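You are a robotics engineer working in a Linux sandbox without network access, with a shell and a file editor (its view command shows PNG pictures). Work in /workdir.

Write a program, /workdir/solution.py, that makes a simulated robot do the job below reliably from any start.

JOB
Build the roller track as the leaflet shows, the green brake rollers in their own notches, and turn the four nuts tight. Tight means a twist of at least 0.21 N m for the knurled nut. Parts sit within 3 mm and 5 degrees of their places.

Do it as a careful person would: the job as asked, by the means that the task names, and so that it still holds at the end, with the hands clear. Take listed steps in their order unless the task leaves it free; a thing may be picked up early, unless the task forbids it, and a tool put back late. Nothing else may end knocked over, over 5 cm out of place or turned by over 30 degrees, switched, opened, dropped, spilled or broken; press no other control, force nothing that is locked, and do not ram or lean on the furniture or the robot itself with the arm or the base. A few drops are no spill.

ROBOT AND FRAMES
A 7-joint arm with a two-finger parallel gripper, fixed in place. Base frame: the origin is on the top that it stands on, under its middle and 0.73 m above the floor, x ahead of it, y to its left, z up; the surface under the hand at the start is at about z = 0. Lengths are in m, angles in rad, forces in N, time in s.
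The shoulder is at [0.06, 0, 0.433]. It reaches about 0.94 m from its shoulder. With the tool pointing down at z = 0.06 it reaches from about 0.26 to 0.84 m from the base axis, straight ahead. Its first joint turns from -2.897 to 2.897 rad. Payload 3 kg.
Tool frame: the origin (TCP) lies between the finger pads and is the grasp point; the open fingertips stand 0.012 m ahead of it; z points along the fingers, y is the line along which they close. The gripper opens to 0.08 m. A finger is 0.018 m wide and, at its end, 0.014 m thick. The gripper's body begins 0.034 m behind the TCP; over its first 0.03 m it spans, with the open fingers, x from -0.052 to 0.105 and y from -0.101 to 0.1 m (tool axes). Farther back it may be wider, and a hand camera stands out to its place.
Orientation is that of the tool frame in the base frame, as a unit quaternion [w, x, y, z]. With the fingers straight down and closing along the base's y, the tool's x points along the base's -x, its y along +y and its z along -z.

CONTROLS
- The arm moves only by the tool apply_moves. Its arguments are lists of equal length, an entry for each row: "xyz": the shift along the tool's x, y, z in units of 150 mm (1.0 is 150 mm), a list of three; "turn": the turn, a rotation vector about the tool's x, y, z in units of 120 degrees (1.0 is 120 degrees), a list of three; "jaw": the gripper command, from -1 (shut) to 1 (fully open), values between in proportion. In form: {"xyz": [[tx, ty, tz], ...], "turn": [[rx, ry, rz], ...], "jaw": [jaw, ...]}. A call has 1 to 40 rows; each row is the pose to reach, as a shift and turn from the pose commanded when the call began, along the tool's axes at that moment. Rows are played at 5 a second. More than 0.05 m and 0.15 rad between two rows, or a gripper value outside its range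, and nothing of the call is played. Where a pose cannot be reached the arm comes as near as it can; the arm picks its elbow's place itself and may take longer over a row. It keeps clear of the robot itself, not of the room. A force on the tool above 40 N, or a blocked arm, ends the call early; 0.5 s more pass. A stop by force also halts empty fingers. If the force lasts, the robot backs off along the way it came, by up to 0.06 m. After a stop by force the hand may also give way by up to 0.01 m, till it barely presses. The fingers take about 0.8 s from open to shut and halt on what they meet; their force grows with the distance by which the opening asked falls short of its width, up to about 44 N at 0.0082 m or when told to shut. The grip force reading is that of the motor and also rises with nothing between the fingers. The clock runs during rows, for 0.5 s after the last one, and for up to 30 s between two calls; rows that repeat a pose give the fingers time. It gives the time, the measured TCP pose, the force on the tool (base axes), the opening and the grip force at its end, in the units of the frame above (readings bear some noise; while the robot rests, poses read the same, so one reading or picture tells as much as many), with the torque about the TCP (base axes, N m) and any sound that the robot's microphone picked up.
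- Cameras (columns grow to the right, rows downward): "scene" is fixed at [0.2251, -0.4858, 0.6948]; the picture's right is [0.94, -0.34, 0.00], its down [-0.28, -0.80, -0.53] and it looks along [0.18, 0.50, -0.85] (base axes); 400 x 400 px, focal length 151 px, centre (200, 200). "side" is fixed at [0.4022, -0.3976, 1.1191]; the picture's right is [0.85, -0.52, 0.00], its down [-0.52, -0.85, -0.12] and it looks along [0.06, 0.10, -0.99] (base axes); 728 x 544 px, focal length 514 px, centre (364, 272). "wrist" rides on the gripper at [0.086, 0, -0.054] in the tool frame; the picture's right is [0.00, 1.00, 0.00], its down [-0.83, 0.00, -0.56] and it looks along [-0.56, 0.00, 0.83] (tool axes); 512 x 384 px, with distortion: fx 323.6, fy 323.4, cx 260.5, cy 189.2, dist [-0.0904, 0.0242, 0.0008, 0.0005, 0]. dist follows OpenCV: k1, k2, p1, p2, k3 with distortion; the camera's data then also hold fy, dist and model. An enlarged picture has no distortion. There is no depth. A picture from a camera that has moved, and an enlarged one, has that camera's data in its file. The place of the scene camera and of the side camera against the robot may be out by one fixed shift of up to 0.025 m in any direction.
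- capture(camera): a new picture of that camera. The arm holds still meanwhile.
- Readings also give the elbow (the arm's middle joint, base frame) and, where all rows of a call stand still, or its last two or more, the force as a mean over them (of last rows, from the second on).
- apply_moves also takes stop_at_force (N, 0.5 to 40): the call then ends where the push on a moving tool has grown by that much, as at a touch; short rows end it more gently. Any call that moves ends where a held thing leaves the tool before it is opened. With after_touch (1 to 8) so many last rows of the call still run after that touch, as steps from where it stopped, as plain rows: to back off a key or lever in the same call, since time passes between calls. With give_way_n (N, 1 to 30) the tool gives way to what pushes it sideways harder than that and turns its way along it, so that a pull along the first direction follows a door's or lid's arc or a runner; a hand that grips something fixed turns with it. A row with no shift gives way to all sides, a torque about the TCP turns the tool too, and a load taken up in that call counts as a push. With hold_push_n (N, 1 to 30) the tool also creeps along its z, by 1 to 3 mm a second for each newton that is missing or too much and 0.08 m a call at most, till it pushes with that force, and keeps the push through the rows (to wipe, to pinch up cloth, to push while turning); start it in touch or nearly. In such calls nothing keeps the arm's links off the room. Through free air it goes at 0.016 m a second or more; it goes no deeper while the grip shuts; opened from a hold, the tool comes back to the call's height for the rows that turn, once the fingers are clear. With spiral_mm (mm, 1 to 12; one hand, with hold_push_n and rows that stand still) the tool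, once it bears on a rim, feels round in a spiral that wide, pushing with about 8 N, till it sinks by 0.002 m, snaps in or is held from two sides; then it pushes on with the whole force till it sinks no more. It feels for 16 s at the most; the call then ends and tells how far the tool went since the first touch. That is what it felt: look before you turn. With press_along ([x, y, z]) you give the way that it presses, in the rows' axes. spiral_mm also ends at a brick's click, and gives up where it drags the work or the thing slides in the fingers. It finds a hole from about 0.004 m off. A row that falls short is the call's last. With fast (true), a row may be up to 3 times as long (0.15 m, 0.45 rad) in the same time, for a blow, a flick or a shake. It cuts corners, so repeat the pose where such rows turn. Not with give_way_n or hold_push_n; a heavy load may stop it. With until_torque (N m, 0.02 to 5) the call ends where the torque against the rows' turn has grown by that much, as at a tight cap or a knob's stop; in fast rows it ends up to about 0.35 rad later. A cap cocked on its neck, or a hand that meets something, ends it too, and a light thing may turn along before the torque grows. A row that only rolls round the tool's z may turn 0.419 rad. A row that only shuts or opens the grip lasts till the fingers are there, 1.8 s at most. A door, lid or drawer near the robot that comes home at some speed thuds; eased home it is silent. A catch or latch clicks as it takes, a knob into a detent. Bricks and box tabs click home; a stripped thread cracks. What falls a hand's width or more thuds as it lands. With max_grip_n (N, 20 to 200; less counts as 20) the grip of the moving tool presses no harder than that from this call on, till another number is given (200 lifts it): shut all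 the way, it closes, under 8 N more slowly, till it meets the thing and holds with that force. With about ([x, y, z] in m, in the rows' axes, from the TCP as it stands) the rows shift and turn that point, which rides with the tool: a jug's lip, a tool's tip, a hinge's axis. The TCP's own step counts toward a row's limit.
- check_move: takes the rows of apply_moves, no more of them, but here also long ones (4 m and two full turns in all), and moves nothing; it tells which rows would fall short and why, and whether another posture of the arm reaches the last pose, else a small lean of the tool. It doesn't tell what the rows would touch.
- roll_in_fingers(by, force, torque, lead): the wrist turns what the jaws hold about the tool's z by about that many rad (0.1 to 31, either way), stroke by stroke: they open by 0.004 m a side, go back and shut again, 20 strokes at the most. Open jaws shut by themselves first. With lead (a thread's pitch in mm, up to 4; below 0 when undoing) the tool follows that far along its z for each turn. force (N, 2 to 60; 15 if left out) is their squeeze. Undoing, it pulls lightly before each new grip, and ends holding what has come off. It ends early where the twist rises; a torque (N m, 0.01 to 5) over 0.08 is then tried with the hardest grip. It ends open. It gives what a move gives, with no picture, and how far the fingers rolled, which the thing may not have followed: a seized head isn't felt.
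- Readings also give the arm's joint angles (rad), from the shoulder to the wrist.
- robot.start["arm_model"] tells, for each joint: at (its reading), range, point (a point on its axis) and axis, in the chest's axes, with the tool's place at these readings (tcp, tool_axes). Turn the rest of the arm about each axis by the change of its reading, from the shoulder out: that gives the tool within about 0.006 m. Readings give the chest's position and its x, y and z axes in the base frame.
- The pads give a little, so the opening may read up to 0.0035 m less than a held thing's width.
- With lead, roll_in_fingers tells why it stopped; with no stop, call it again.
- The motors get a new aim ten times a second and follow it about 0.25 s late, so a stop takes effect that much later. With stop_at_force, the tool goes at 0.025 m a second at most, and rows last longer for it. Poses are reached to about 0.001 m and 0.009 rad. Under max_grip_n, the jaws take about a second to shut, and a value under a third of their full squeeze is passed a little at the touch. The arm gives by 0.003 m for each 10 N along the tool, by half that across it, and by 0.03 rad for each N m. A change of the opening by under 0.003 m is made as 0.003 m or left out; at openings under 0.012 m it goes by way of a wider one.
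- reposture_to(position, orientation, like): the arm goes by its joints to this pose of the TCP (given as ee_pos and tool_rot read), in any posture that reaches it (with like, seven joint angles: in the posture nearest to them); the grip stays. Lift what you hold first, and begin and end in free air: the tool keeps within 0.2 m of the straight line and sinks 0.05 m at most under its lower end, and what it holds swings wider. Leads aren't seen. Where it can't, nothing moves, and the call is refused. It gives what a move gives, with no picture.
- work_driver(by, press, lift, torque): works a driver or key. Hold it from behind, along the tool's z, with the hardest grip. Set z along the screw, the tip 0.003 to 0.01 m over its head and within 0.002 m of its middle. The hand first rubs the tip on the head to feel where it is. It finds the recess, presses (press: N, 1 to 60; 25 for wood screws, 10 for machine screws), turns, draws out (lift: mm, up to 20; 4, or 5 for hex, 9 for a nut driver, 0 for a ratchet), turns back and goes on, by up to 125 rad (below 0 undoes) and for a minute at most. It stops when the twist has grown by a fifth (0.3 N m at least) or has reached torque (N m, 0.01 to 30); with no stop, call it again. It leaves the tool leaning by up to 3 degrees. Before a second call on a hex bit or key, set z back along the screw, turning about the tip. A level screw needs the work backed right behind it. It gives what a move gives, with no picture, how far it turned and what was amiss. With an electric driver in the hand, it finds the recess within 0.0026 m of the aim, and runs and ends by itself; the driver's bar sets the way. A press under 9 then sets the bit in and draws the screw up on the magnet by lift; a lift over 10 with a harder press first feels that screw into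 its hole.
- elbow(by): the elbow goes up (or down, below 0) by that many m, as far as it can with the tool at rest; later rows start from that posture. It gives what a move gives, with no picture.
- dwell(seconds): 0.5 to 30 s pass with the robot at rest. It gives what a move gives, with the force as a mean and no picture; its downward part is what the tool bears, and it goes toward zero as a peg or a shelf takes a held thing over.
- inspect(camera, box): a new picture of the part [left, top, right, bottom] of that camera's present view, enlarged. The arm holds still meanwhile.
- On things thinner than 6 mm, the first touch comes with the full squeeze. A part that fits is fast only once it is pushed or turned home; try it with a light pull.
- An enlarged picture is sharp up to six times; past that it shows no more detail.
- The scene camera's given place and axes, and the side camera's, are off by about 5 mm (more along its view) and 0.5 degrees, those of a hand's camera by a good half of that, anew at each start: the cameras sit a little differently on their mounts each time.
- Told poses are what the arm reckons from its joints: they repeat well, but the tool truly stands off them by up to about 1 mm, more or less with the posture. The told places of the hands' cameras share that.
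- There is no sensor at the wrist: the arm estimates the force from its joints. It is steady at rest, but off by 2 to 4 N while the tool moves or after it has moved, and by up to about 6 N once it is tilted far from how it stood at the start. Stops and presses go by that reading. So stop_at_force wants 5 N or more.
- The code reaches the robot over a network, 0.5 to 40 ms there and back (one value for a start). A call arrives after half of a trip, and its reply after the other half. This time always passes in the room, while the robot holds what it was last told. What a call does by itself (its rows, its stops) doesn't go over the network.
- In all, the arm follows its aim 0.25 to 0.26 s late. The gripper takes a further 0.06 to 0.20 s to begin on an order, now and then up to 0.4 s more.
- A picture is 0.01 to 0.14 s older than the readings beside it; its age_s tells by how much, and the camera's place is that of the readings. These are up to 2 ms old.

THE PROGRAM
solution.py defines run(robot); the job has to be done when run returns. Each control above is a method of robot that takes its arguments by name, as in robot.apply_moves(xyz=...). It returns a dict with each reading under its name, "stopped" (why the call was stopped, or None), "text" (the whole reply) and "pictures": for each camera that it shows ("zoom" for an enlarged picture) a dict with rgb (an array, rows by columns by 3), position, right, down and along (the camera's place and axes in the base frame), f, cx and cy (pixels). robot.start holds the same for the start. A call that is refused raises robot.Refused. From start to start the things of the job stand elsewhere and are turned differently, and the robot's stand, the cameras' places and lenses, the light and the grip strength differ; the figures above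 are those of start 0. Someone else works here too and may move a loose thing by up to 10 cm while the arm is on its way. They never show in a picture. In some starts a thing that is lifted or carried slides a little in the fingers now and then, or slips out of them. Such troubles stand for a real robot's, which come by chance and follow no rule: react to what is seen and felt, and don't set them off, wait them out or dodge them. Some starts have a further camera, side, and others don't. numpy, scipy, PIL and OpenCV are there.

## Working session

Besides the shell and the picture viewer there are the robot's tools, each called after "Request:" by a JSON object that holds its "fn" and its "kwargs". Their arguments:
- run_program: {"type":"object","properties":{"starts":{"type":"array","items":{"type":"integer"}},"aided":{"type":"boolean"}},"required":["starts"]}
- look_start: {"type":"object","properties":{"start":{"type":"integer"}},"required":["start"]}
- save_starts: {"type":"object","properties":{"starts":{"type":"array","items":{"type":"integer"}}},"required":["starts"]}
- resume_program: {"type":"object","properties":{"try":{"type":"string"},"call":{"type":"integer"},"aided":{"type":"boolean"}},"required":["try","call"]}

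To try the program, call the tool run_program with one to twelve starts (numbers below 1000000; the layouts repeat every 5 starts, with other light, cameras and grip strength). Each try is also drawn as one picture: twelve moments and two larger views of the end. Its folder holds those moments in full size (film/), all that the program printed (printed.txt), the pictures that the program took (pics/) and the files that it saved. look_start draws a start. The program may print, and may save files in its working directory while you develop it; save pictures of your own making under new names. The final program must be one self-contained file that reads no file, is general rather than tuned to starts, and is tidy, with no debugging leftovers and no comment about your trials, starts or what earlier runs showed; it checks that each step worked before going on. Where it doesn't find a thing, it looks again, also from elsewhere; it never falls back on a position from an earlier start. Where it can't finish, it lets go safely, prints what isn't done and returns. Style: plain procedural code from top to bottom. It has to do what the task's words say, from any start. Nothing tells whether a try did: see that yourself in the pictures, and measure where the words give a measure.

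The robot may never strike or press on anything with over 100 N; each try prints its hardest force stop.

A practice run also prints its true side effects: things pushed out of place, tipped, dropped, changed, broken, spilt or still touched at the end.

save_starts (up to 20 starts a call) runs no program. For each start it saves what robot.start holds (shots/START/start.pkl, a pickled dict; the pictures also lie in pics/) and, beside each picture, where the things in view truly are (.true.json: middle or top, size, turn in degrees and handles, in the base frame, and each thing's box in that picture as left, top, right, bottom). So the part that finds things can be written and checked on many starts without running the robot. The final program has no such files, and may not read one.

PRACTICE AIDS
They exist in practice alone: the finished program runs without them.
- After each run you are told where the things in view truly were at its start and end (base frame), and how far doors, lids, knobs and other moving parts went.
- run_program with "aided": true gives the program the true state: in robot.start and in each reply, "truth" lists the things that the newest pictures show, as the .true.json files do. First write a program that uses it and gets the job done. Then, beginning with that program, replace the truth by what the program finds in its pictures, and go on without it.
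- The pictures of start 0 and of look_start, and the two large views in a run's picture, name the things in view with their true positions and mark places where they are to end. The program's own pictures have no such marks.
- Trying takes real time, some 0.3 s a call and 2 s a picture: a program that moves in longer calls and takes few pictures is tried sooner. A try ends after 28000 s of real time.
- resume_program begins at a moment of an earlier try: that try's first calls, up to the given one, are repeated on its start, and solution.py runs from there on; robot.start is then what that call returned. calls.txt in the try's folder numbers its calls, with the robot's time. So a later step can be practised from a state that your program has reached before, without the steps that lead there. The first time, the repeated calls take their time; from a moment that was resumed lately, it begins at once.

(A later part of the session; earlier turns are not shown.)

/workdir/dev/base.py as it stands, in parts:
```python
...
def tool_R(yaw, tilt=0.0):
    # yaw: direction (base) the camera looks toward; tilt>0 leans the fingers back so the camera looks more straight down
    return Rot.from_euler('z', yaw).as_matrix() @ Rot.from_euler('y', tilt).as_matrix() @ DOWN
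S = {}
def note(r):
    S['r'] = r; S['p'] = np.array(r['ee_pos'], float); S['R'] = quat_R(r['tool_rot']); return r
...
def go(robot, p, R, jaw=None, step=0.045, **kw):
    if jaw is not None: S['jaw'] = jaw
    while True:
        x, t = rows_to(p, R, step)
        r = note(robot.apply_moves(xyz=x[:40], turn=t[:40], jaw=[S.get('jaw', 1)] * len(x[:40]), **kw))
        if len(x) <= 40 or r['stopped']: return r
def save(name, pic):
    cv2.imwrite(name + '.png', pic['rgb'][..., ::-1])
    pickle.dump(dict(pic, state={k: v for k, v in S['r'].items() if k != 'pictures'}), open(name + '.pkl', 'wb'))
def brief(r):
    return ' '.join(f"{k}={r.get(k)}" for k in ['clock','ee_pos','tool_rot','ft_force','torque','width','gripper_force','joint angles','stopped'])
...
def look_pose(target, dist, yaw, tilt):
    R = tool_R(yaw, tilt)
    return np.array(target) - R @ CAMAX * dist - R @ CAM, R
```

```bash
cd /workdir; ls -R runs/003_start0 | head -80; cut -c1-900 runs/003_start0/printed.txt; cat runs/003_start0/calls.txt | cut -c1-200; ls
```

```text
runs/003_start0:
calls.txt
film
film.png
frame.pkl
frame.png
frame2.pkl
frame2.png
frame2_z0.pkl
frame2_z0.png
frame2_z1.pkl
frame2_z1.png
frame_z0.pkl
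frame_z0.png
frame_z1.pkl
frame_z1.png
leaf.pkl
leaf.png
leaf_z0.pkl
leaf_z0.png
leaf_z1.pkl
leaf_z1.png
leaf_z2.pkl
leaf_z2.png
leaf_z3.pkl
leaf_z3.png
leaf_z4.pkl
leaf_z4.png
pics
printed.txt
solution.py
stop.pkl
stop.png
stop2.pkl
stop2.png
stop2_z0.pkl
stop2_z0.png
stop_z0.pkl
stop_z0.png
tray.pkl
tray.png
tray_z0.pkl
tray_z0.png

runs/003_start0/film:
00_0s.png
01_0s.png
02_7s.png
03_7s.png
04_7s.png
05_7s.png
06_14s.png
07_14s.png
08_14s.png
09_14s.png
10_16s.png
11_16s.png

runs/003_start0/pics:
000_scene.json
000_scene.png
000_side.json
000_side.png
000_wrist.json
000_wrist.png
005_wrist.json
005_wrist.png
006_zoom.json
006_zoom.png
007_zoom.json
007_zoom.png
008_zoom.json
008_zoom.png
009_zoom.json
009_zoom.png
010_zoom.json
010_zoom.png
012_wrist.json
012_wrist.png
013_zoom.json
/workdir/runs/003_start0 ['.link', 'solution.py', 'printed.txt', 'pics'] ['Refused', 'start']
{'stopped': None, 'text': 'clock: 0.0\nee_pos: [0.4324, 0.044, 0.3766]\ntool_rot: [-0.001, -0.001, 1.0, 0.0]\nft_force: [0.0, 0.0, 0.0]\ntorque: [0.0, 0.0, 0.0]\nwidth: 0.08\ngripper_force: 0.0\njoint angles: [0.105, -0.463, 0.014, 2.69, 0.007, 0.916, 0.112]\nelbow: [-0.0069, -0.006, 0.753]\nchest position: [-0.0, -0.0002, 0.4332]\nchest axes: [[1.0, -0.0002, 0.0], [0.0002, 1.0, 0.0], [0.0, 0.0, 1.0]]', 'clock': 0.0, 'ee_pos': [0.4324, 0.044, 0.3766], 'tool_rot': [-0.001, -0.001, 1.0, 0.0], 'ft_force': [0.0, 0.0, 0.0], 'torque': [0.0, 0.0, 0.0], 'width': 0.08, 'gripper_force': 0.0, 'joint angles': [0.105, -0.463, 0.014, 2.69, 0.007, 0.916, 0.112], 'elbow': [-0.0069, -0.006, 0.753], 'chest position': [-0.0, -0.0002, 0.4332], 'chest axes': [[1.0, -0.0002, 0.0], [0.0002, 1.0, 0.0], [0.0, 0.0, 1.0]], 'truth': [{'name': 'steel roller', 'centre': [0.213, -0.208, 0.026], 'size': [0.026, 0.162, 
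clock: 0.8
ee_pos: [0.4324, 0.0438, 0.3795]
tool_rot: [-0.001, -0.001, 1.0, 0.0]
ft_force: [-0.4, 0.5, -1.5]
torque: [0.01, 0.03, -0.08]
width: 0.08
gripper_force: 0.2
joint angles: [0.105, -0.468, 0.014, 2.686, 0.007, 0.925, 0.112]
elbow: [-0.009, -0.0061, 0.7519]
joints allow a turn about the tool's z of: [2.793, -4.538]
chest position: [-0.0, -0.0002, 0.4332]
chest axes: [[1.0, 0.0, 0.0], [0.0, 1.0, 0.0], [0.0, 0.0, 1.0]]
dict_keys(['stopped', 'text', 'clock', 'ee_pos', 'tool_rot', 'ft_force', 'torque', 'width', 'gripper_force', 'joint angles', 'elbow', "joints allow a turn about the tool's z of", 'chest position', 'chest axes', 'truth', 'pictures']) dict_keys([])
leaf [ 0.45    -0.12004  0.42334] clock=7.2 ee_pos=[0.4499, -0.1206, 0.4232] tool_rot=[0.004, -0.705, 0.709, -0.003] ft_force=[-1.3, -0.4, -0.4] torque=[0.1, -0.15, -0.1] width=0.08 gripper_force=0.1 joint angles=[0.133, -0.459, -0.408, 2.525, -0.201, 1.042, -1.702] stopped=None 4.907776117324829
{'position': array([ 0.4479, -0.2067,  0.4767]), 'right': array([-0.9999,  0.0068, -0.0079]), 'down': array([0.0011, 0.8259, 0.5638]), 'along': array([ 0.0104,  0.5637, -0.8259]), 'f': 469.9, 'cx': 256.9, 'cy': 190.9, 'age_s': 0.047, 'rgb': (384, 512, 3)} 1.45 times; it has an f, cx and cy of its own 7.554359436035156
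{'position': array([ 0.4479, -0.2067,  0.4767]), 'right': array([-0.9999,  0.0068, -0.008 ]), 'down': array([0.0011, 0.8259, 0.5638]), 'along': array([ 0.0105,  0.5637, -0.8259]), 'f': 919.4, 'cx': 12.9, 'cy': 352.1, 'age_s': 0.017, 'rgb': (384, 512, 3)} 2.84 times; it has an f, cx and cy of its own 8.348723888397217
{'position': array([ 0.4479, -0.2067,  0.4767]), 'right': array([-0.9999,  0.0068, -0.008 ]), 'down': array([0.0011, 0.826 , 0.5638]), 'along': array([ 0.0105,  0.5637, -0.8259]), 'f': 920.4, 'cx': 13.0, 'cy': 27.5, 'age_s': 0.023, 'rgb': (384, 512, 3)} 2.84 times; it has an f, cx and cy of its own 9.154753923416138
{'position': array([ 0.4479, -0.2067,  0.4767]), 'right': array([-0.9999,  0.0069, -0.008 ]), 'down': array([0.0011, 0.826 , 0.5637]), 'along': array([ 0.0105,  0.5637, -0.8259]), 'f': 888.1, 'cx': 485.7, 'cy': 346.9, 'age_s': 0.017, 'rgb': (384, 512, 3)} 2.74 times; it has an f, cx and cy of its own 9.898834228515625
{'position': array([ 0.4479, -0.2067,  0.4767]), 'right': array([-0.9999,  0.0069, -0.008 ]), 'down': array([0.0011, 0.826 , 0.5637]), 'along': array([ 0.0106,  0.5637, -0.8259]), 'f': 888.9, 'cx': 485.7, 'cy': 33.0, 'age_s': 0.043, 'rgb': (384, 512, 3)} 2.75 times; it has an f, cx and cy of its own 10.627407550811768
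frame [ 0.47       -0.15918663  0.31695137] clock=9.0 ee_pos=[0.4697, -0.16, 0.3172] tool_rot=[-0.211, -0.675, 0.676, -0.206] ft_force=[-1.6, -0.9, 1.7] torque=[0.13, -0.02, -0.19] width=0.08 gripper_force=0.1 joint angles=[-0.037, -0.148, -0.188, 2.602, -0.937, 0.792, -1.077] stopped=None 11.978225231170654
{'position': array([ 0.4692, -0.2004,  0.4099]), 'right': array([-1.    ,  0.004 ,  0.0076]), 'down': array([4.e-03, 1.e+00, 1.e-04]), 'along': array([-7.5e-03,  1.0e-04, -1.0e+00]), 'f': 595.4, 'cx': 448.9, 'cy': 190.8, 'age_s': 0.038, 'rgb': (384, 512, 3)} 1.84 times; it has an f, cx and cy of its own 14.141772747039795
{'position': array([ 0.4692, -0.2004,  0.4099]), 'right': array([-1.    ,  0.0037,  0.0077]), 'down': array([3.7e-03, 1.0e+00, 2.0e-04]), 'along': array([-7.6e-03,  3.0e-04, -1.0e+00]), 'f': 596.5, 'cx': 64.9, 'cy': 190.8, 'age_s': 0.032, 'rgb': (384, 512, 3)} 1.84 times; it has an f, cx and cy of its own 15.113024950027466
frame2 [ 0.47       -0.34007028  0.26088979] clock=10.7 ee_pos=[0.4709, -0.3395, 0.26] tool_rot=[-0.038, 0.709, -0.703, -0.035] ft_force=[-2.0, 1.6, -0.3] torque=[-0.1, -0.19, -0.18] width=0.08 gripper_force=0.0 joint angles=[-0.321, 0.258, -0.387, 2.225, 0.26, 0.759, -2.475] stopped=None 16.89509153366089
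{'position': array([ 0.4704, -0.4303,  0.305 ]), 'right': array([-1.    , -0.0066, -0.0031]), 'down': array([-0.007 ,  0.7656,  0.6433]), 'along': array([-0.0019,  0.6433, -0.7656]), 'f': 595.4, 'cx': 448.9, 'cy': 190.8, 'age_s': 0.027, 'rgb': (384, 512, 3)} 1.84 times; it has an f, cx and cy of its own 18.833215713500977
{'position': array([ 0.4704, -0.4302,  0.3051]), 'right': array([-1.    , -0.0065, -0.0031]), 'down': array([-0.007 ,  0.766 ,  0.6428]), 'along': array([-0.0019,  0.6428, -0.7661]), 'f': 596.5, 'cx': 64.9, 'cy': 190.8, 'age_s': 0.033, 'rgb': (384, 512, 3)} 1.84 times; it has an f, cx and cy of its own 19.695103883743286
tray [ 0.10089946 -0.22003114  0.29720952] clock=14.1 ee_pos=[0.1187, -0.224, 0.2963] tool_rot=[-0.143, -0.031, 0.989, -0.002] ft_force=[0.2, 0.3, -1.2] torque=[0.01, 0.17, 0.1] width=0.08 gripper_force=0.0 joint angles=[-0.253, -1.285, -1.033, 3.035, -1.117, 1.606, -0.4] stopped=None 22.817692518234253
{'position': array([ 0.0507, -0.2284,  0.3723]), 'right': array([-0.0617,  0.9981,  0.0061]), 'down': array([0.9512, 0.0569, 0.303 ]), 'along': array([ 0.3021,  0.0245, -0.953 ]), 'f': 610.2, 'cx': 257.0, 'cy': 190.5, 'age_s': 0.04, 'rgb': (384, 512, 3)} 1.89 times; it has an f, cx and cy of its own 25.073849201202393
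stop [-0.03   -0.1774  0.2241] clock=14.9 ee_pos=[0.1187, -0.2241, 0.2963] tool_rot=[-0.144, -0.032, 0.989, -0.001] ft_force=[0.2, 0.3, -1.2] torque=[0.01, 0.17, 0.1] width=0.08 gripper_force=0.0 joint angles=[-0.25, -1.281, -1.033, 3.032, -1.115, 1.607, -0.401] stopped=None 26.01457643508911
{'position': array([ 0.0508, -0.2287,  0.3722]), 'right': array([-0.0633,  0.998 ,  0.0073]), 'down': array([0.9517, 0.0581, 0.3017]), 'along': array([ 0.3007,  0.026 , -0.9534]), 'f': 610.2, 'cx': 257.0, 'cy': 190.5, 'age_s': 0.022, 'rgb': (384, 512, 3)} 1.89 times; it has an f, cx and cy of its own 27.923399209976196
stop2 [ 0.07156501 -0.26        0.21488407] clock=15.8 ee_pos=[0.1187, -0.2241, 0.2963] tool_rot=[-0.144, -0.032, 0.989, -0.001] ft_force=[0.2, 0.3, -1.2] torque=[0.02, 0.17, 0.1] width=0.08 gripper_force=0.1 joint angles=[-0.25, -1.281, -1.033, 3.033, -1.115, 1.607, -0.401] stopped=None 29.04189920425415
{'position': array([ 0.0508, -0.2287,  0.3722]), 'right': array([-0.0633,  0.998 ,  0.0074]), 'down': array([0.9516, 0.0581, 0.3018]), 'along': array([ 0.3008,  0.026 , -0.9533]), 'f': 610.2, 'cx': 257.0, 'cy': 190.5, 'age_s': 0.018, 'rgb': (384, 512, 3)} 1.89 times; it has an f, cx and cy of its own 30.89377737045288
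1 0.8 s apply_moves
2 3.5 s apply_moves
3 7.2 s apply_moves
4 7.2 s capture
5 7.2 s inspect
6 7.3 s inspect
7 7.3 s inspect
8 7.4 s inspect
9 7.5 s inspect
10 9.0 s apply_moves
11 9.1 s capture
12 9.1 s inspect
13 9.2 s inspect
14 10.7 s apply_moves
15 10.7 s capture
16 10.8 s inspect
17 10.8 s inspect
18 14.1 s apply_moves
19 14.1 s capture
20 14.1 s inspect
21 14.9 s apply_moves
22 14.9 s capture
23 15.0 s inspect
24 15.8 s apply_moves
25 15.8 s capture
26 15.8 s inspect
dev
pics
runs
shots
solution.py
start0
v
```

View /workdir/runs/003_start0/film.png

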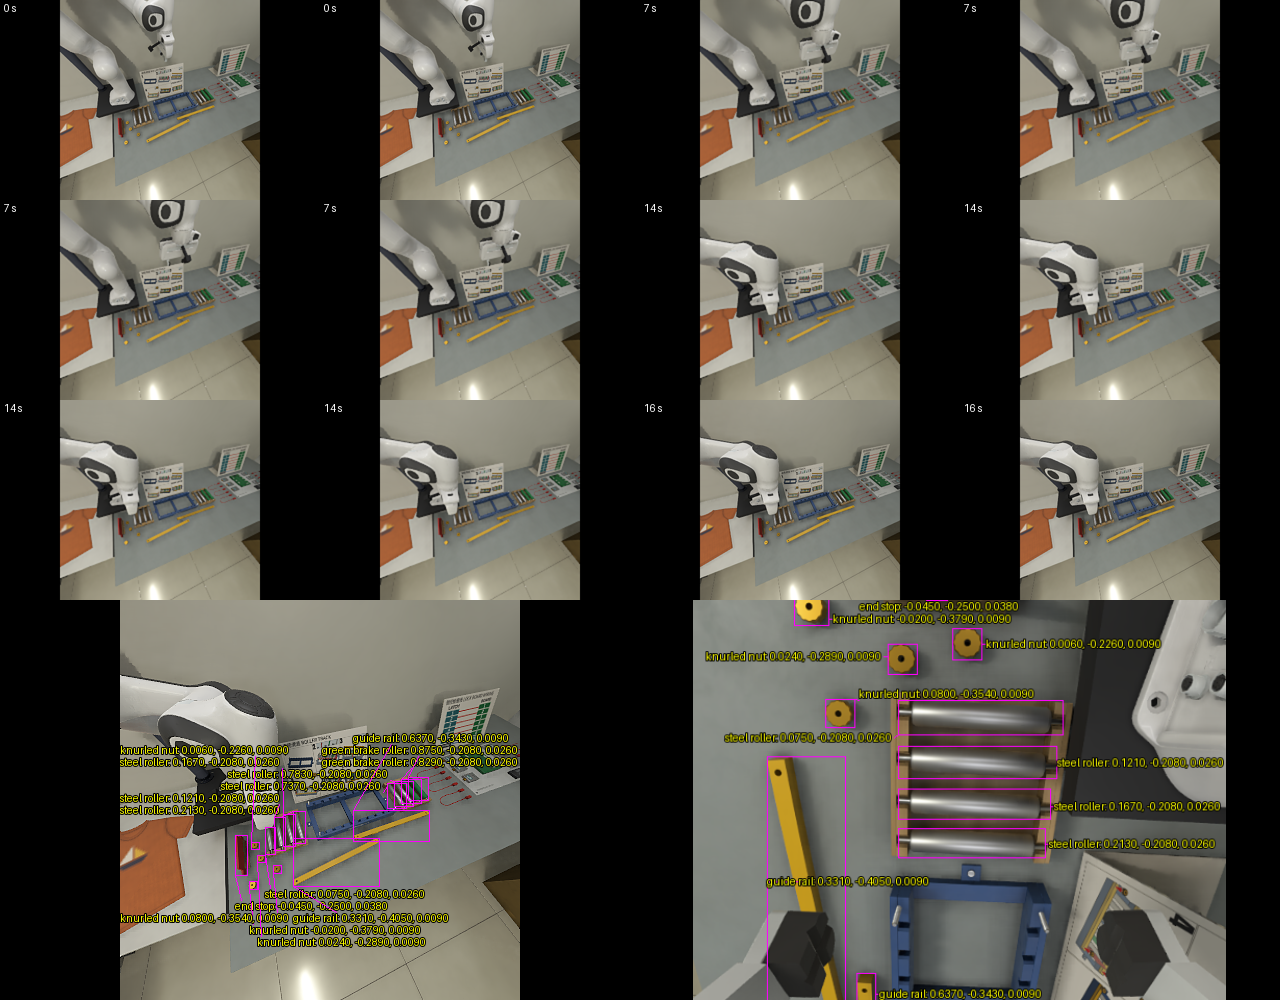

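```bash
cd /workdir; cat > dev/mont.py <<'EOF'
import sys,cv2,numpy as np
def mont(files,out,cols=2,scale=1.0,label=True):
    ims=[cv2.imread(f) if isinstance(f,str) else f for f in files]
    if scale!=1: ims=[cv2.resize(i,None,fx=scale,fy=scale,interpolation=cv2.INTER_CUBIC if scale>1 else cv2.INTER_AREA) for i in ims]
    H=max(i.shape[0] for i in ims);W=max(i.shape[1] for i in ims)
    ims=[cv2.copyMakeBorder(i,0,H-i.shape[0]+2,0,W-i.shape[1]+2,0) for i in ims]
    if label:
        for i,f in zip(ims,files):
            if isinstance(f,str): cv2.putText(i,'/'.join(f.split('/')[-2:])[-40:],(3,12),0,0.4,(0,255,255),1)
    while len(ims)%cols: ims.append(ims[0]*0)
    cv2.imwrite(out,np.vstack([np.hstack(ims[i:i+cols]) for i in range(0,len(ims),cols)]))
if __name__=='__main__':
    mont(sys.argv[4:],sys.argv[1],int(sys.argv[2]),float(sys.argv[3]))
EOF
r=runs/003_start0; python3 dev/mont.py v/a.png 3 1 $r/leaf.png $r/leaf_z?.png; python3 dev/mont.py v/b.png 3 1 $r/frame.png $r/frame_z?.png $r/frame2.png $r/frame2_z?.png
```

```text
(no output)
```

View /workdir/v/a.png

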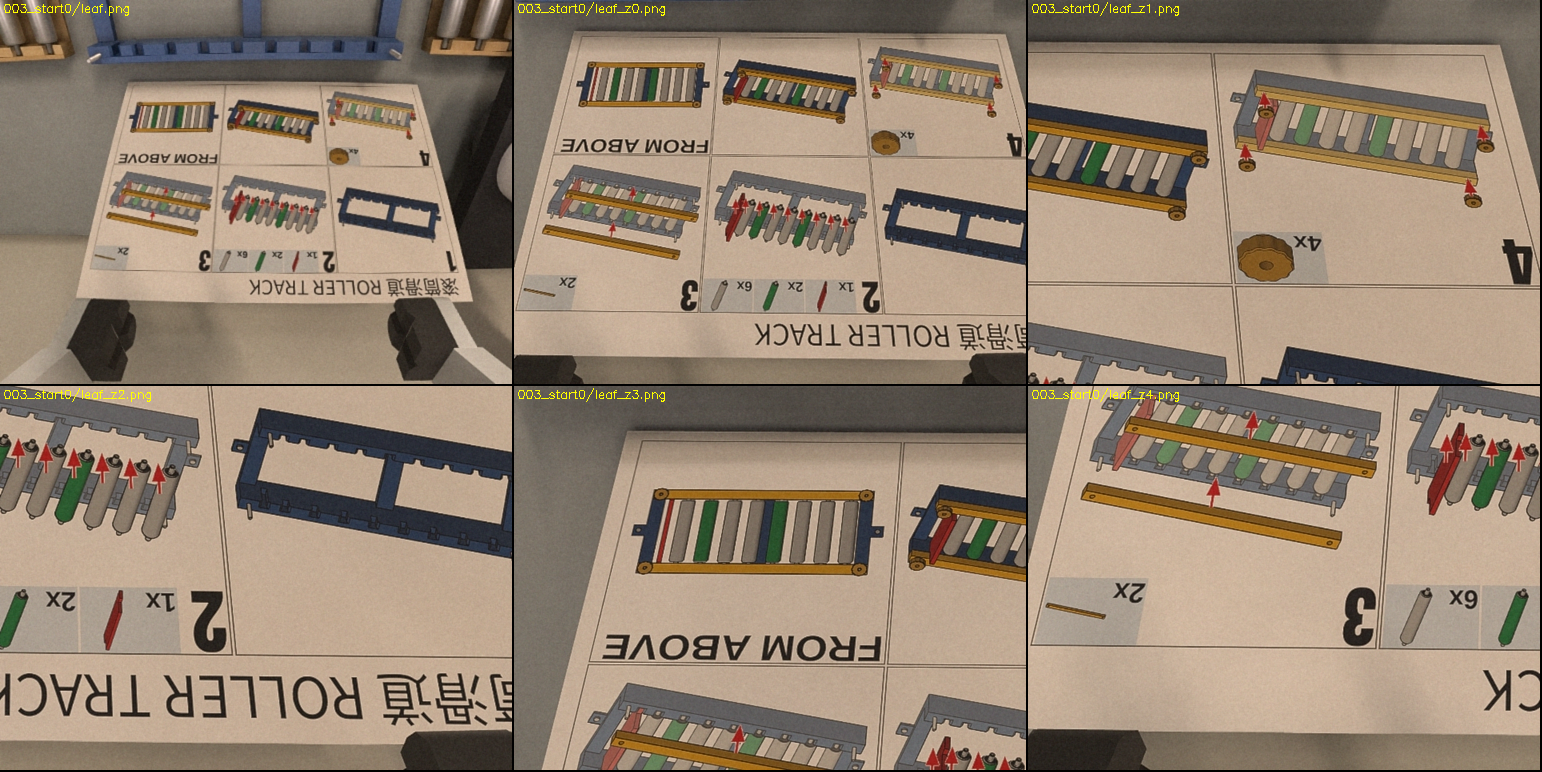

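View /workdir/v/b.png

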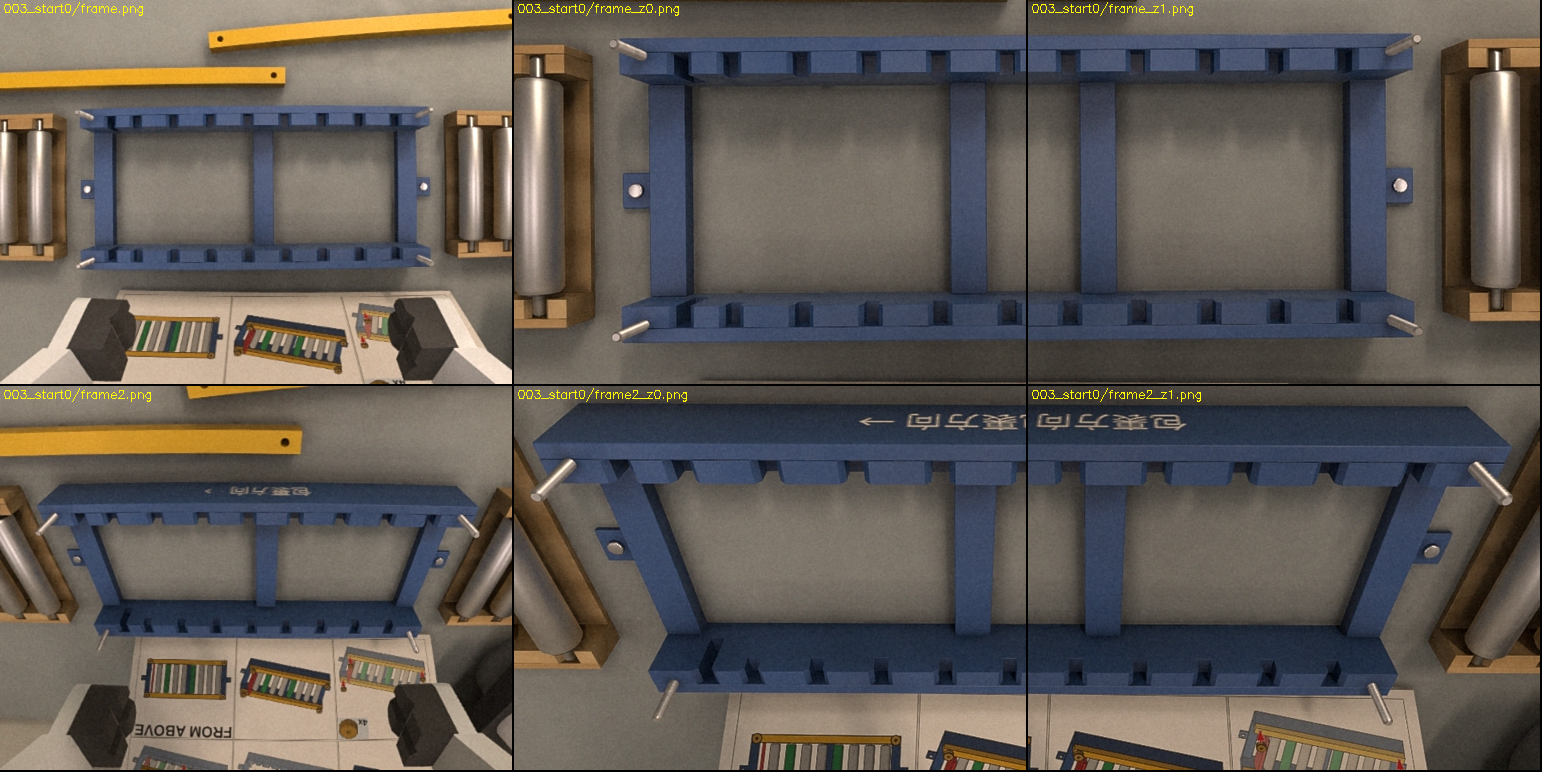

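```bash
cd /workdir; cat > dev/kin.py <<'EOF'
import numpy as np, pickle
from scipy.spatial.transform import Rotation as Rot
from scipy.optimize import least_squares
s=pickle.load(open('/workdir/shots/0/start.pkl','rb'))
M=s['arm_model']; CH=np.array(s['chest position'])
AT=np.array(M['at']);PT=np.array(M['point'])+CH;AX=np.array(M['axis']);AX/=np.linalg.norm(AX,axis=1)[:,None]
RNG=np.array(M['range']);TCP=np.array(M['tcp'])+CH;TR=np.array(M['tool_axes']).T
def fk(q,all=False):
    R=np.eye(3);t=np.zeros(3);pts=[]
    Rs=Rot.from_rotvec(AX*(np.array(q)-AT)[:,None]).as_matrix()
    for i in range(7):
        pts.append(R@PT[i]+t)
        t=t+R@(PT[i]-Rs[i]@PT[i]);R=R@Rs[i]
    if all: return R@TCP+t,R@TR,np.array(pts)
    return R@TCP+t,R@TR
def ik(p,R,q0,w=1e-3):
    q0=np.clip(q0,RNG[:,0]+1e-3,RNG[:,1]-1e-3)
    def f(q):
        a,B=fk(q);return np.r_[a-p,0.3*Rot.from_matrix(R.T@B).as_rotvec(),w*(q-q0)]
    r=least_squares(f,q0,bounds=(RNG[:,0],RNG[:,1]))
    return r.x,np.linalg.norm(r.fun[:6])
EOF
cat > dev/t.py <<'EOF'
import sys;sys.path.insert(0,'dev')
from kin import *
from base import tool_R
np.set_printoptions(precision=3,suppress=True)
print(fk([0.133, -0.459, -0.408, 2.525, -0.201, 1.042, -1.702]))
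for name,p in [('stop',(-0.045,-0.25,0.06)),('stopup',(-0.045,-0.25,0.16)),('stopup',(-0.045,-0.25,0.26)),('nut',(0.009,-0.142,0.012)),('nutup',(0.009,-0.142,0.06)),('nut2',(0.006,-0.226,0.012)),('r1',(0.075,-0.208,0.03)),('r1up',(0.075,-0.208,0.12)),('r1up',(0.075,-0.208,0.2)),('g1',(0.829,-0.208,0.03)),('g2',(0.875,-0.208,0.03)),('g2up',(0.875,-0.208,0.12))]:
    az=np.arctan2(p[1],p[0]-0.06)
    for lean in [0,-0.1,-0.2,-0.3,-0.4,-0.5,0.1,0.2,0.3,0.4]:
        if (lean<0)!=(np.hypot(p[0]-.06,p[1])>0.5) and lean: continue
        q,e=ik(np.array(p),tool_R(az,lean),np.array([az,0.2,0,2.4,0,0.7,0]))
        if e<1e-3: print(name,p,'lean',lean,q,round(e,4));break
    else: print(name,p,'none')
EOF
python3 dev/t.py
```

```text
(array([ 0.45 , -0.12 ,  0.423]), array([[-0.005, -1.   ,  0.01 ],
       [-1.   ,  0.005,  0.001],
       [-0.001, -0.01 , -1.   ]]))
stop (-0.045, -0.25, 0.06) lean 0 [-1.969  0.566 -0.     2.931 -0.    -0.355 -0.   ] 0.0
stopup (-0.045, -0.25, 0.16) lean 0 [-0.781  0.077 -0.935  3.037  0.815  0.085 -0.56 ] 0.0002
stopup (-0.045, -0.25, 0.26) lean 0 [-1.175 -0.875 -1.105  3.037 -1.032  0.926  0.676] 0.0001
nut (0.009, -0.142, 0.012) lean 0.2 [-1.916  0.858 -0.     2.993 -0.    -0.509 -0.   ] 0.0
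nutup (0.009, -0.142, 0.06) lean 0.2 [-1.024  0.609 -0.341  2.88   2.011  0.337 -1.468] 0.0
nut2 (0.006, -0.226, 0.012) lean 0.1 [-1.805  0.77  -0.     2.878 -0.    -0.406 -0.   ] 0.0
r1 (0.075, -0.208, 0.03) lean 0 [-0.341  0.83  -0.552  2.764  2.285  0.538 -1.596] 0.0
r1up (0.075, -0.208, 0.12) lean 0 [-0.6    0.307 -0.451  2.927  2.012  0.146 -1.551] 0.0001
r1up (0.075, -0.208, 0.2) lean 0.3 [ 0.653  0.786 -1.745  3.037  1.035  1.027 -0.687] 0.0
g1 (0.829, -0.208, 0.03) lean -0.1 [-0.264  1.546  0.     0.578 -0.     0.918  0.   ] 0.0002
g2 (0.875, -0.208, 0.03) lean -0.5 [-0.25   1.571 -0.     0.691 -0.     0.38   0.   ] 0.0001
g2up (0.875, -0.208, 0.12) lean -0.3 [-0.25   1.338 -0.     0.792 -0.     0.711  0.   ] 0.0
```

View /workdir/shots/3/pics/000_scene.png

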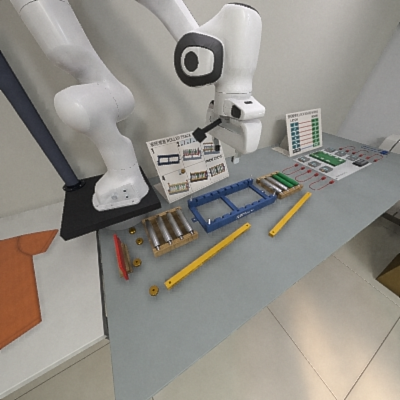

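```bash
cd /workdir; cat >> dev/base.py <<'EOF'
def project(pic, P):
    d = np.array(P, float) - pic['position']
    z = d @ pic['along']; x = d @ pic['right'] / z; y = d @ pic['down'] / z
    if 'dist' in pic:
        k1, k2, p1, p2, _ = pic['dist']; r2 = x * x + y * y; g = 1 + k1 * r2 + k2 * r2 * r2
        x, y = x * g + 2 * p1 * x * y + p2 * (r2 + 2 * x * x), y * g + p1 * (r2 + 2 * y * y) + 2 * p2 * x * y
    return np.array([pic['f'] * x + pic['cx'], pic.get('fy', pic['f']) * y + pic['cy']]).T
def zoom_at(robot, name, pic, cam, P, mag):
    u, v = project(pic, P); H, W = pic['rgb'].shape[:2]; w, h = W / mag / 2, H / mag / 2
    u = np.clip(u, w, W - w); v = np.clip(v, h, H - h)
    r = robot.inspect(camera=cam, box=[int(u - w), int(v - h), int(u + w), int(v + h)]); save(name, r['pictures']['zoom'])
def shot(robot, name, target, dist, yaw, tilt, zooms=(), via=False):
    p, R = look_pose(target, dist, yaw, tilt)
    r = go(robot, p, R); print(name, p.round(4), brief(r))
    pic = robot.capture(camera='wrist')['pictures']['wrist']; save(name, pic)
    for i, (P, mag) in enumerate(zooms): zoom_at(robot, f'{name}_z{i}', pic, 'wrist', P, mag)
EOF
cat > dev/e2.py <<'EOF'
def run(robot):
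    note(robot.start)
    go(robot, [S['p'][0], S['p'][1], 0.38], tool_R(0))
    go(robot, [0.6, -0.3, 0.3], tool_R(0))
    shot(robot, 'trayB', [0.8, -0.208, 0.02], 0.28, 0, 0.2, [([0.8, -0.28, 0.02], 3), ([0.8, -0.135, 0.02], 3)])
    for n, (x, yaw) in enumerate([(0.63, 0), (0.31, 0)]):
        shot(robot, f'fr{n}a', [x, -0.2, 0.05], 0.25, yaw, 0.597 if n == 0 else 0.3, [([x, -0.275, 0.05], 3), ([x, -0.12, 0.05], 3)])
    go(robot, [0.4, -0.3, 0.3], tool_R(np.pi / 2))
    for n, x in enumerate([0.62, 0.32]):
        shot(robot, f'fr{n}b', [x, -0.15, 0.05], 0.24, np.pi / 2, -0.15, [([x, -0.12, 0.05], 3), ([x, -0.275, 0.05], 3)])
    go(robot, [0.3, -0.35, 0.3], tool_R(0))
    go(robot, [0.1, -0.4, 0.25], tool_R(-np.pi / 2))
    shot(robot, 'stop', [-0.02, -0.28, 0.03], 0.25, -np.pi * 0.9, 0.0, [([-0.045, -0.25, 0.04], 2), ([0.024, -0.289, 0.01], 6)])
    shot(robot, 'stop2', [-0.02, -0.33, 0.03], 0.25, -np.pi * 0.5, 0.3, [([-0.045, -0.30, 0.04], 2), ([0.024, -0.289, 0.01], 6)])
    go(robot, [0.2, -0.4, 0.25], tool_R(0))
    shot(robot, 'stand', [0.05, -0.2, 0.03], 0.33, np.pi * 0.5, -0.3, [([0.0, -0.13, 0.05], 2)])
    go(robot, [0.42, -0.4, 0.12], tool_R(0, 1.2))
    for c in ['side', 'scene']:
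        pic = robot.capture(camera=c)['pictures'][c]; save(c, pic)
        zoom_at(robot, c + '_z0', pic, c, [0.46, -0.4, 0.14], 3 if c == 'side' else 3)
EOF
cat dev/base.py dev/e2.py > solution.py
```

```text
(no output)
```

Request:
{"fn": "run_program", "kwargs": {"starts": [0]}}

```text
start 0: the program ran to its end; ended at 43 s after 42 calls; force stops 0; side effects: none; picture: runs/004_start0/film.png
truly, at the start (base frame, m): steel roller middle [0.213, -0.208, 0.026], turned 0.0 degrees; steel roller middle [0.783, -0.208, 0.026], turned 0.0 degrees; steel roller middle [0.121, -0.208, 0.026], turned 0.0 degrees; green brake roller middle [0.829, -0.208, 0.026], turned 0.0 degrees; steel roller middle [0.737, -0.208, 0.026], turned 0.0 degrees; steel roller middle [0.075, -0.208, 0.026], turned 0.0 degrees; green brake roller middle [0.875, -0.208, 0.026], turned 0.0 degrees; steel roller middle [0.167, -0.208, 0.026], turned 0.0 degrees; end stop middle [-0.045, -0.25, 0.038], turned 0.0 degrees; guide rail middle [0.331, -0.405, 0.009], turned 6.0 degrees; guide rail middle [0.637, -0.343, 0.009], turned -1.0 degrees; knurled nut middle [-0.02, -0.379, 0.009], turned -91.0 degrees; knurled nut middle [0.08, -0.354, 0.009], turned -57.0 degrees; knurled nut middle [0.024, -0.289, 0.009], turned -117.0 degrees; knurled nut middle [0.006, -0.226, 0.009], turned -89.0 degrees; track leaflet middle [0.439, 0.022, 0.133], turned -1.0 degrees
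truly, at the end (base frame, m): steel roller middle [0.213, -0.208, 0.026], turned 0.0 degrees; steel roller middle [0.783, -0.208, 0.026], turned 0.0 degrees; steel roller middle [0.121, -0.208, 0.026], turned 0.0 degrees; green brake roller middle [0.829, -0.208, 0.026], turned 0.0 degrees; steel roller middle [0.737, -0.208, 0.026], turned 0.0 degrees; steel roller middle [0.075, -0.208, 0.026], turned 0.0 degrees; green brake roller middle [0.875, -0.208, 0.026], turned 0.0 degrees; steel roller middle [0.167, -0.208, 0.026], turned 0.0 degrees; end stop middle [-0.045, -0.25, 0.038], turned 0.0 degrees; guide rail middle [0.331, -0.405, 0.009], turned 6.0 degrees; guide rail middle [0.637, -0.343, 0.009], turned -1.0 degrees; knurled nut middle [-0.02, -0.379, 0.009], turned -91.0 degrees; knurled nut middle [0.08, -0.354, 0.009], turned -57.0 degrees; knurled nut middle [0.024, -0.289, 0.009], turned -117.0 degrees; knurled nut middle [0.006, -0.226, 0.009], turned -89.0 degrees; track leaflet middle [0.439, 0.022, 0.133], turned -1.0 degrees
trayB [ 0.7653 -0.208   0.2082] clock=5.4 ee_pos=[0.7652, -0.2063, 0.209] tool_rot=[-0.1, 0.001, 0.995, -0.003] ft_force=[-2.5, -0.4, 0.1] torque=[0.22, -0.22, -0.11] width=0.08 gripper_force=0.1 joint angles=[-0.143, 1.007, -0.215, 1.063, 0.127, 1.279, -0.325] stopped=None
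fr0a [ 0.6708 -0.2     0.207 ] clock=7.4 ee_pos=[0.6704, -0.2022, 0.2053] tool_rot=[-0.293, -0.001, 0.956, 0.002] ft_force=[0.3, -0.4, -0.3] torque=[0.17, 0.15, 0.07] width=0.08 gripper_force=0.0 joint angles=[-0.115, 0.981, -0.25, 1.131, 0.035, 1.62, -0.328] stopped=None
fr1a [ 0.3031 -0.2     0.212 ] clock=10.3 ee_pos=[0.303, -0.2008, 0.2128] tool_rot=[-0.149, -0.002, 0.989, 0.0] ft_force=[0.4, 0.3, -0.5] torque=[0.08, 0.1, -0.09] width=0.08 gripper_force=0.1 joint angles=[-0.175, -0.098, -0.48, 2.822, -0.363, 0.681, -0.337] stopped=None
fr0b [ 0.62   -0.2199  0.1856] clock=15.9 ee_pos=[0.6199, -0.2218, 0.1866] tool_rot=[0.055, -0.704, 0.706, 0.052] ft_force=[0.5, 0.2, -0.5] torque=[0.03, 0.09, -0.17] width=0.08 gripper_force=0.0 joint angles=[0.01, 0.599, -0.431, 1.946, 0.56, 0.775, -2.356] stopped=None
fr1b [ 0.32   -0.2199  0.1856] clock=18.2 ee_pos=[0.3199, -0.2178, 0.1861] tool_rot=[0.052, -0.703, 0.707, 0.052] ft_force=[-0.3, 1.2, -1.2] torque=[0.01, -0.01, -0.23] width=0.08 gripper_force=0.1 joint angles=[-0.091, 0.023, -0.595, 2.84, 0.332, 0.396, -2.566] stopped=None
stop [ 0.0318 -0.2632  0.1828] clock=28.3 ee_pos=[0.0314, -0.2631, 0.1825] tool_rot=[0.002, 0.988, 0.154, -0.001] ft_force=[-0.6, -0.5, -0.2] torque=[0.19, -0.11, -0.18] width=0.08 gripper_force=0.1 joint angles=[-2.728, -0.34, 1.424, 3.033, 1.154, 0.368, 0.394] stopped=None
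stop2 [-0.02   -0.3231  0.192 ] clock=31.8 ee_pos=[-0.0189, -0.3236, 0.1919] tool_rot=[-0.11, 0.698, 0.7, 0.106] ft_force=[-0.8, 0.8, -1.2] torque=[0.09, -0.06, -0.07] width=0.08 gripper_force=0.1 joint angles=[-2.691, 0.072, 0.881, 2.731, -0.211, 0.674, -0.051] stopped=None
stand [ 0.05   -0.3597  0.2097] clock=38.0 ee_pos=[0.049, -0.3599, 0.2087] tool_rot=[0.108, -0.698, 0.7, 0.106] ft_force=[1.3, 0.7, -1.3] torque=[0.05, 0.0, -0.01] width=0.08 gripper_force=0.0 joint angles=[-2.176, 0.061, 0.567, 2.648, -0.059, 0.747, -3.122] stopped=None
```

```bash
cd /workdir; r=runs/004_start0; python3 dev/mont.py v/a.png 3 1 $r/trayB*.png $r/fr0a*.png $r/fr0b*.png; python3 dev/mont.py v/b.png 3 1 $r/stop.png $r/stop_z?.png $r/stop2*.png $r/stand*.png; python3 dev/mont.py v/c.png 2 1 $r/side*.png $r/scene*.png
```

```text
(no output)
```

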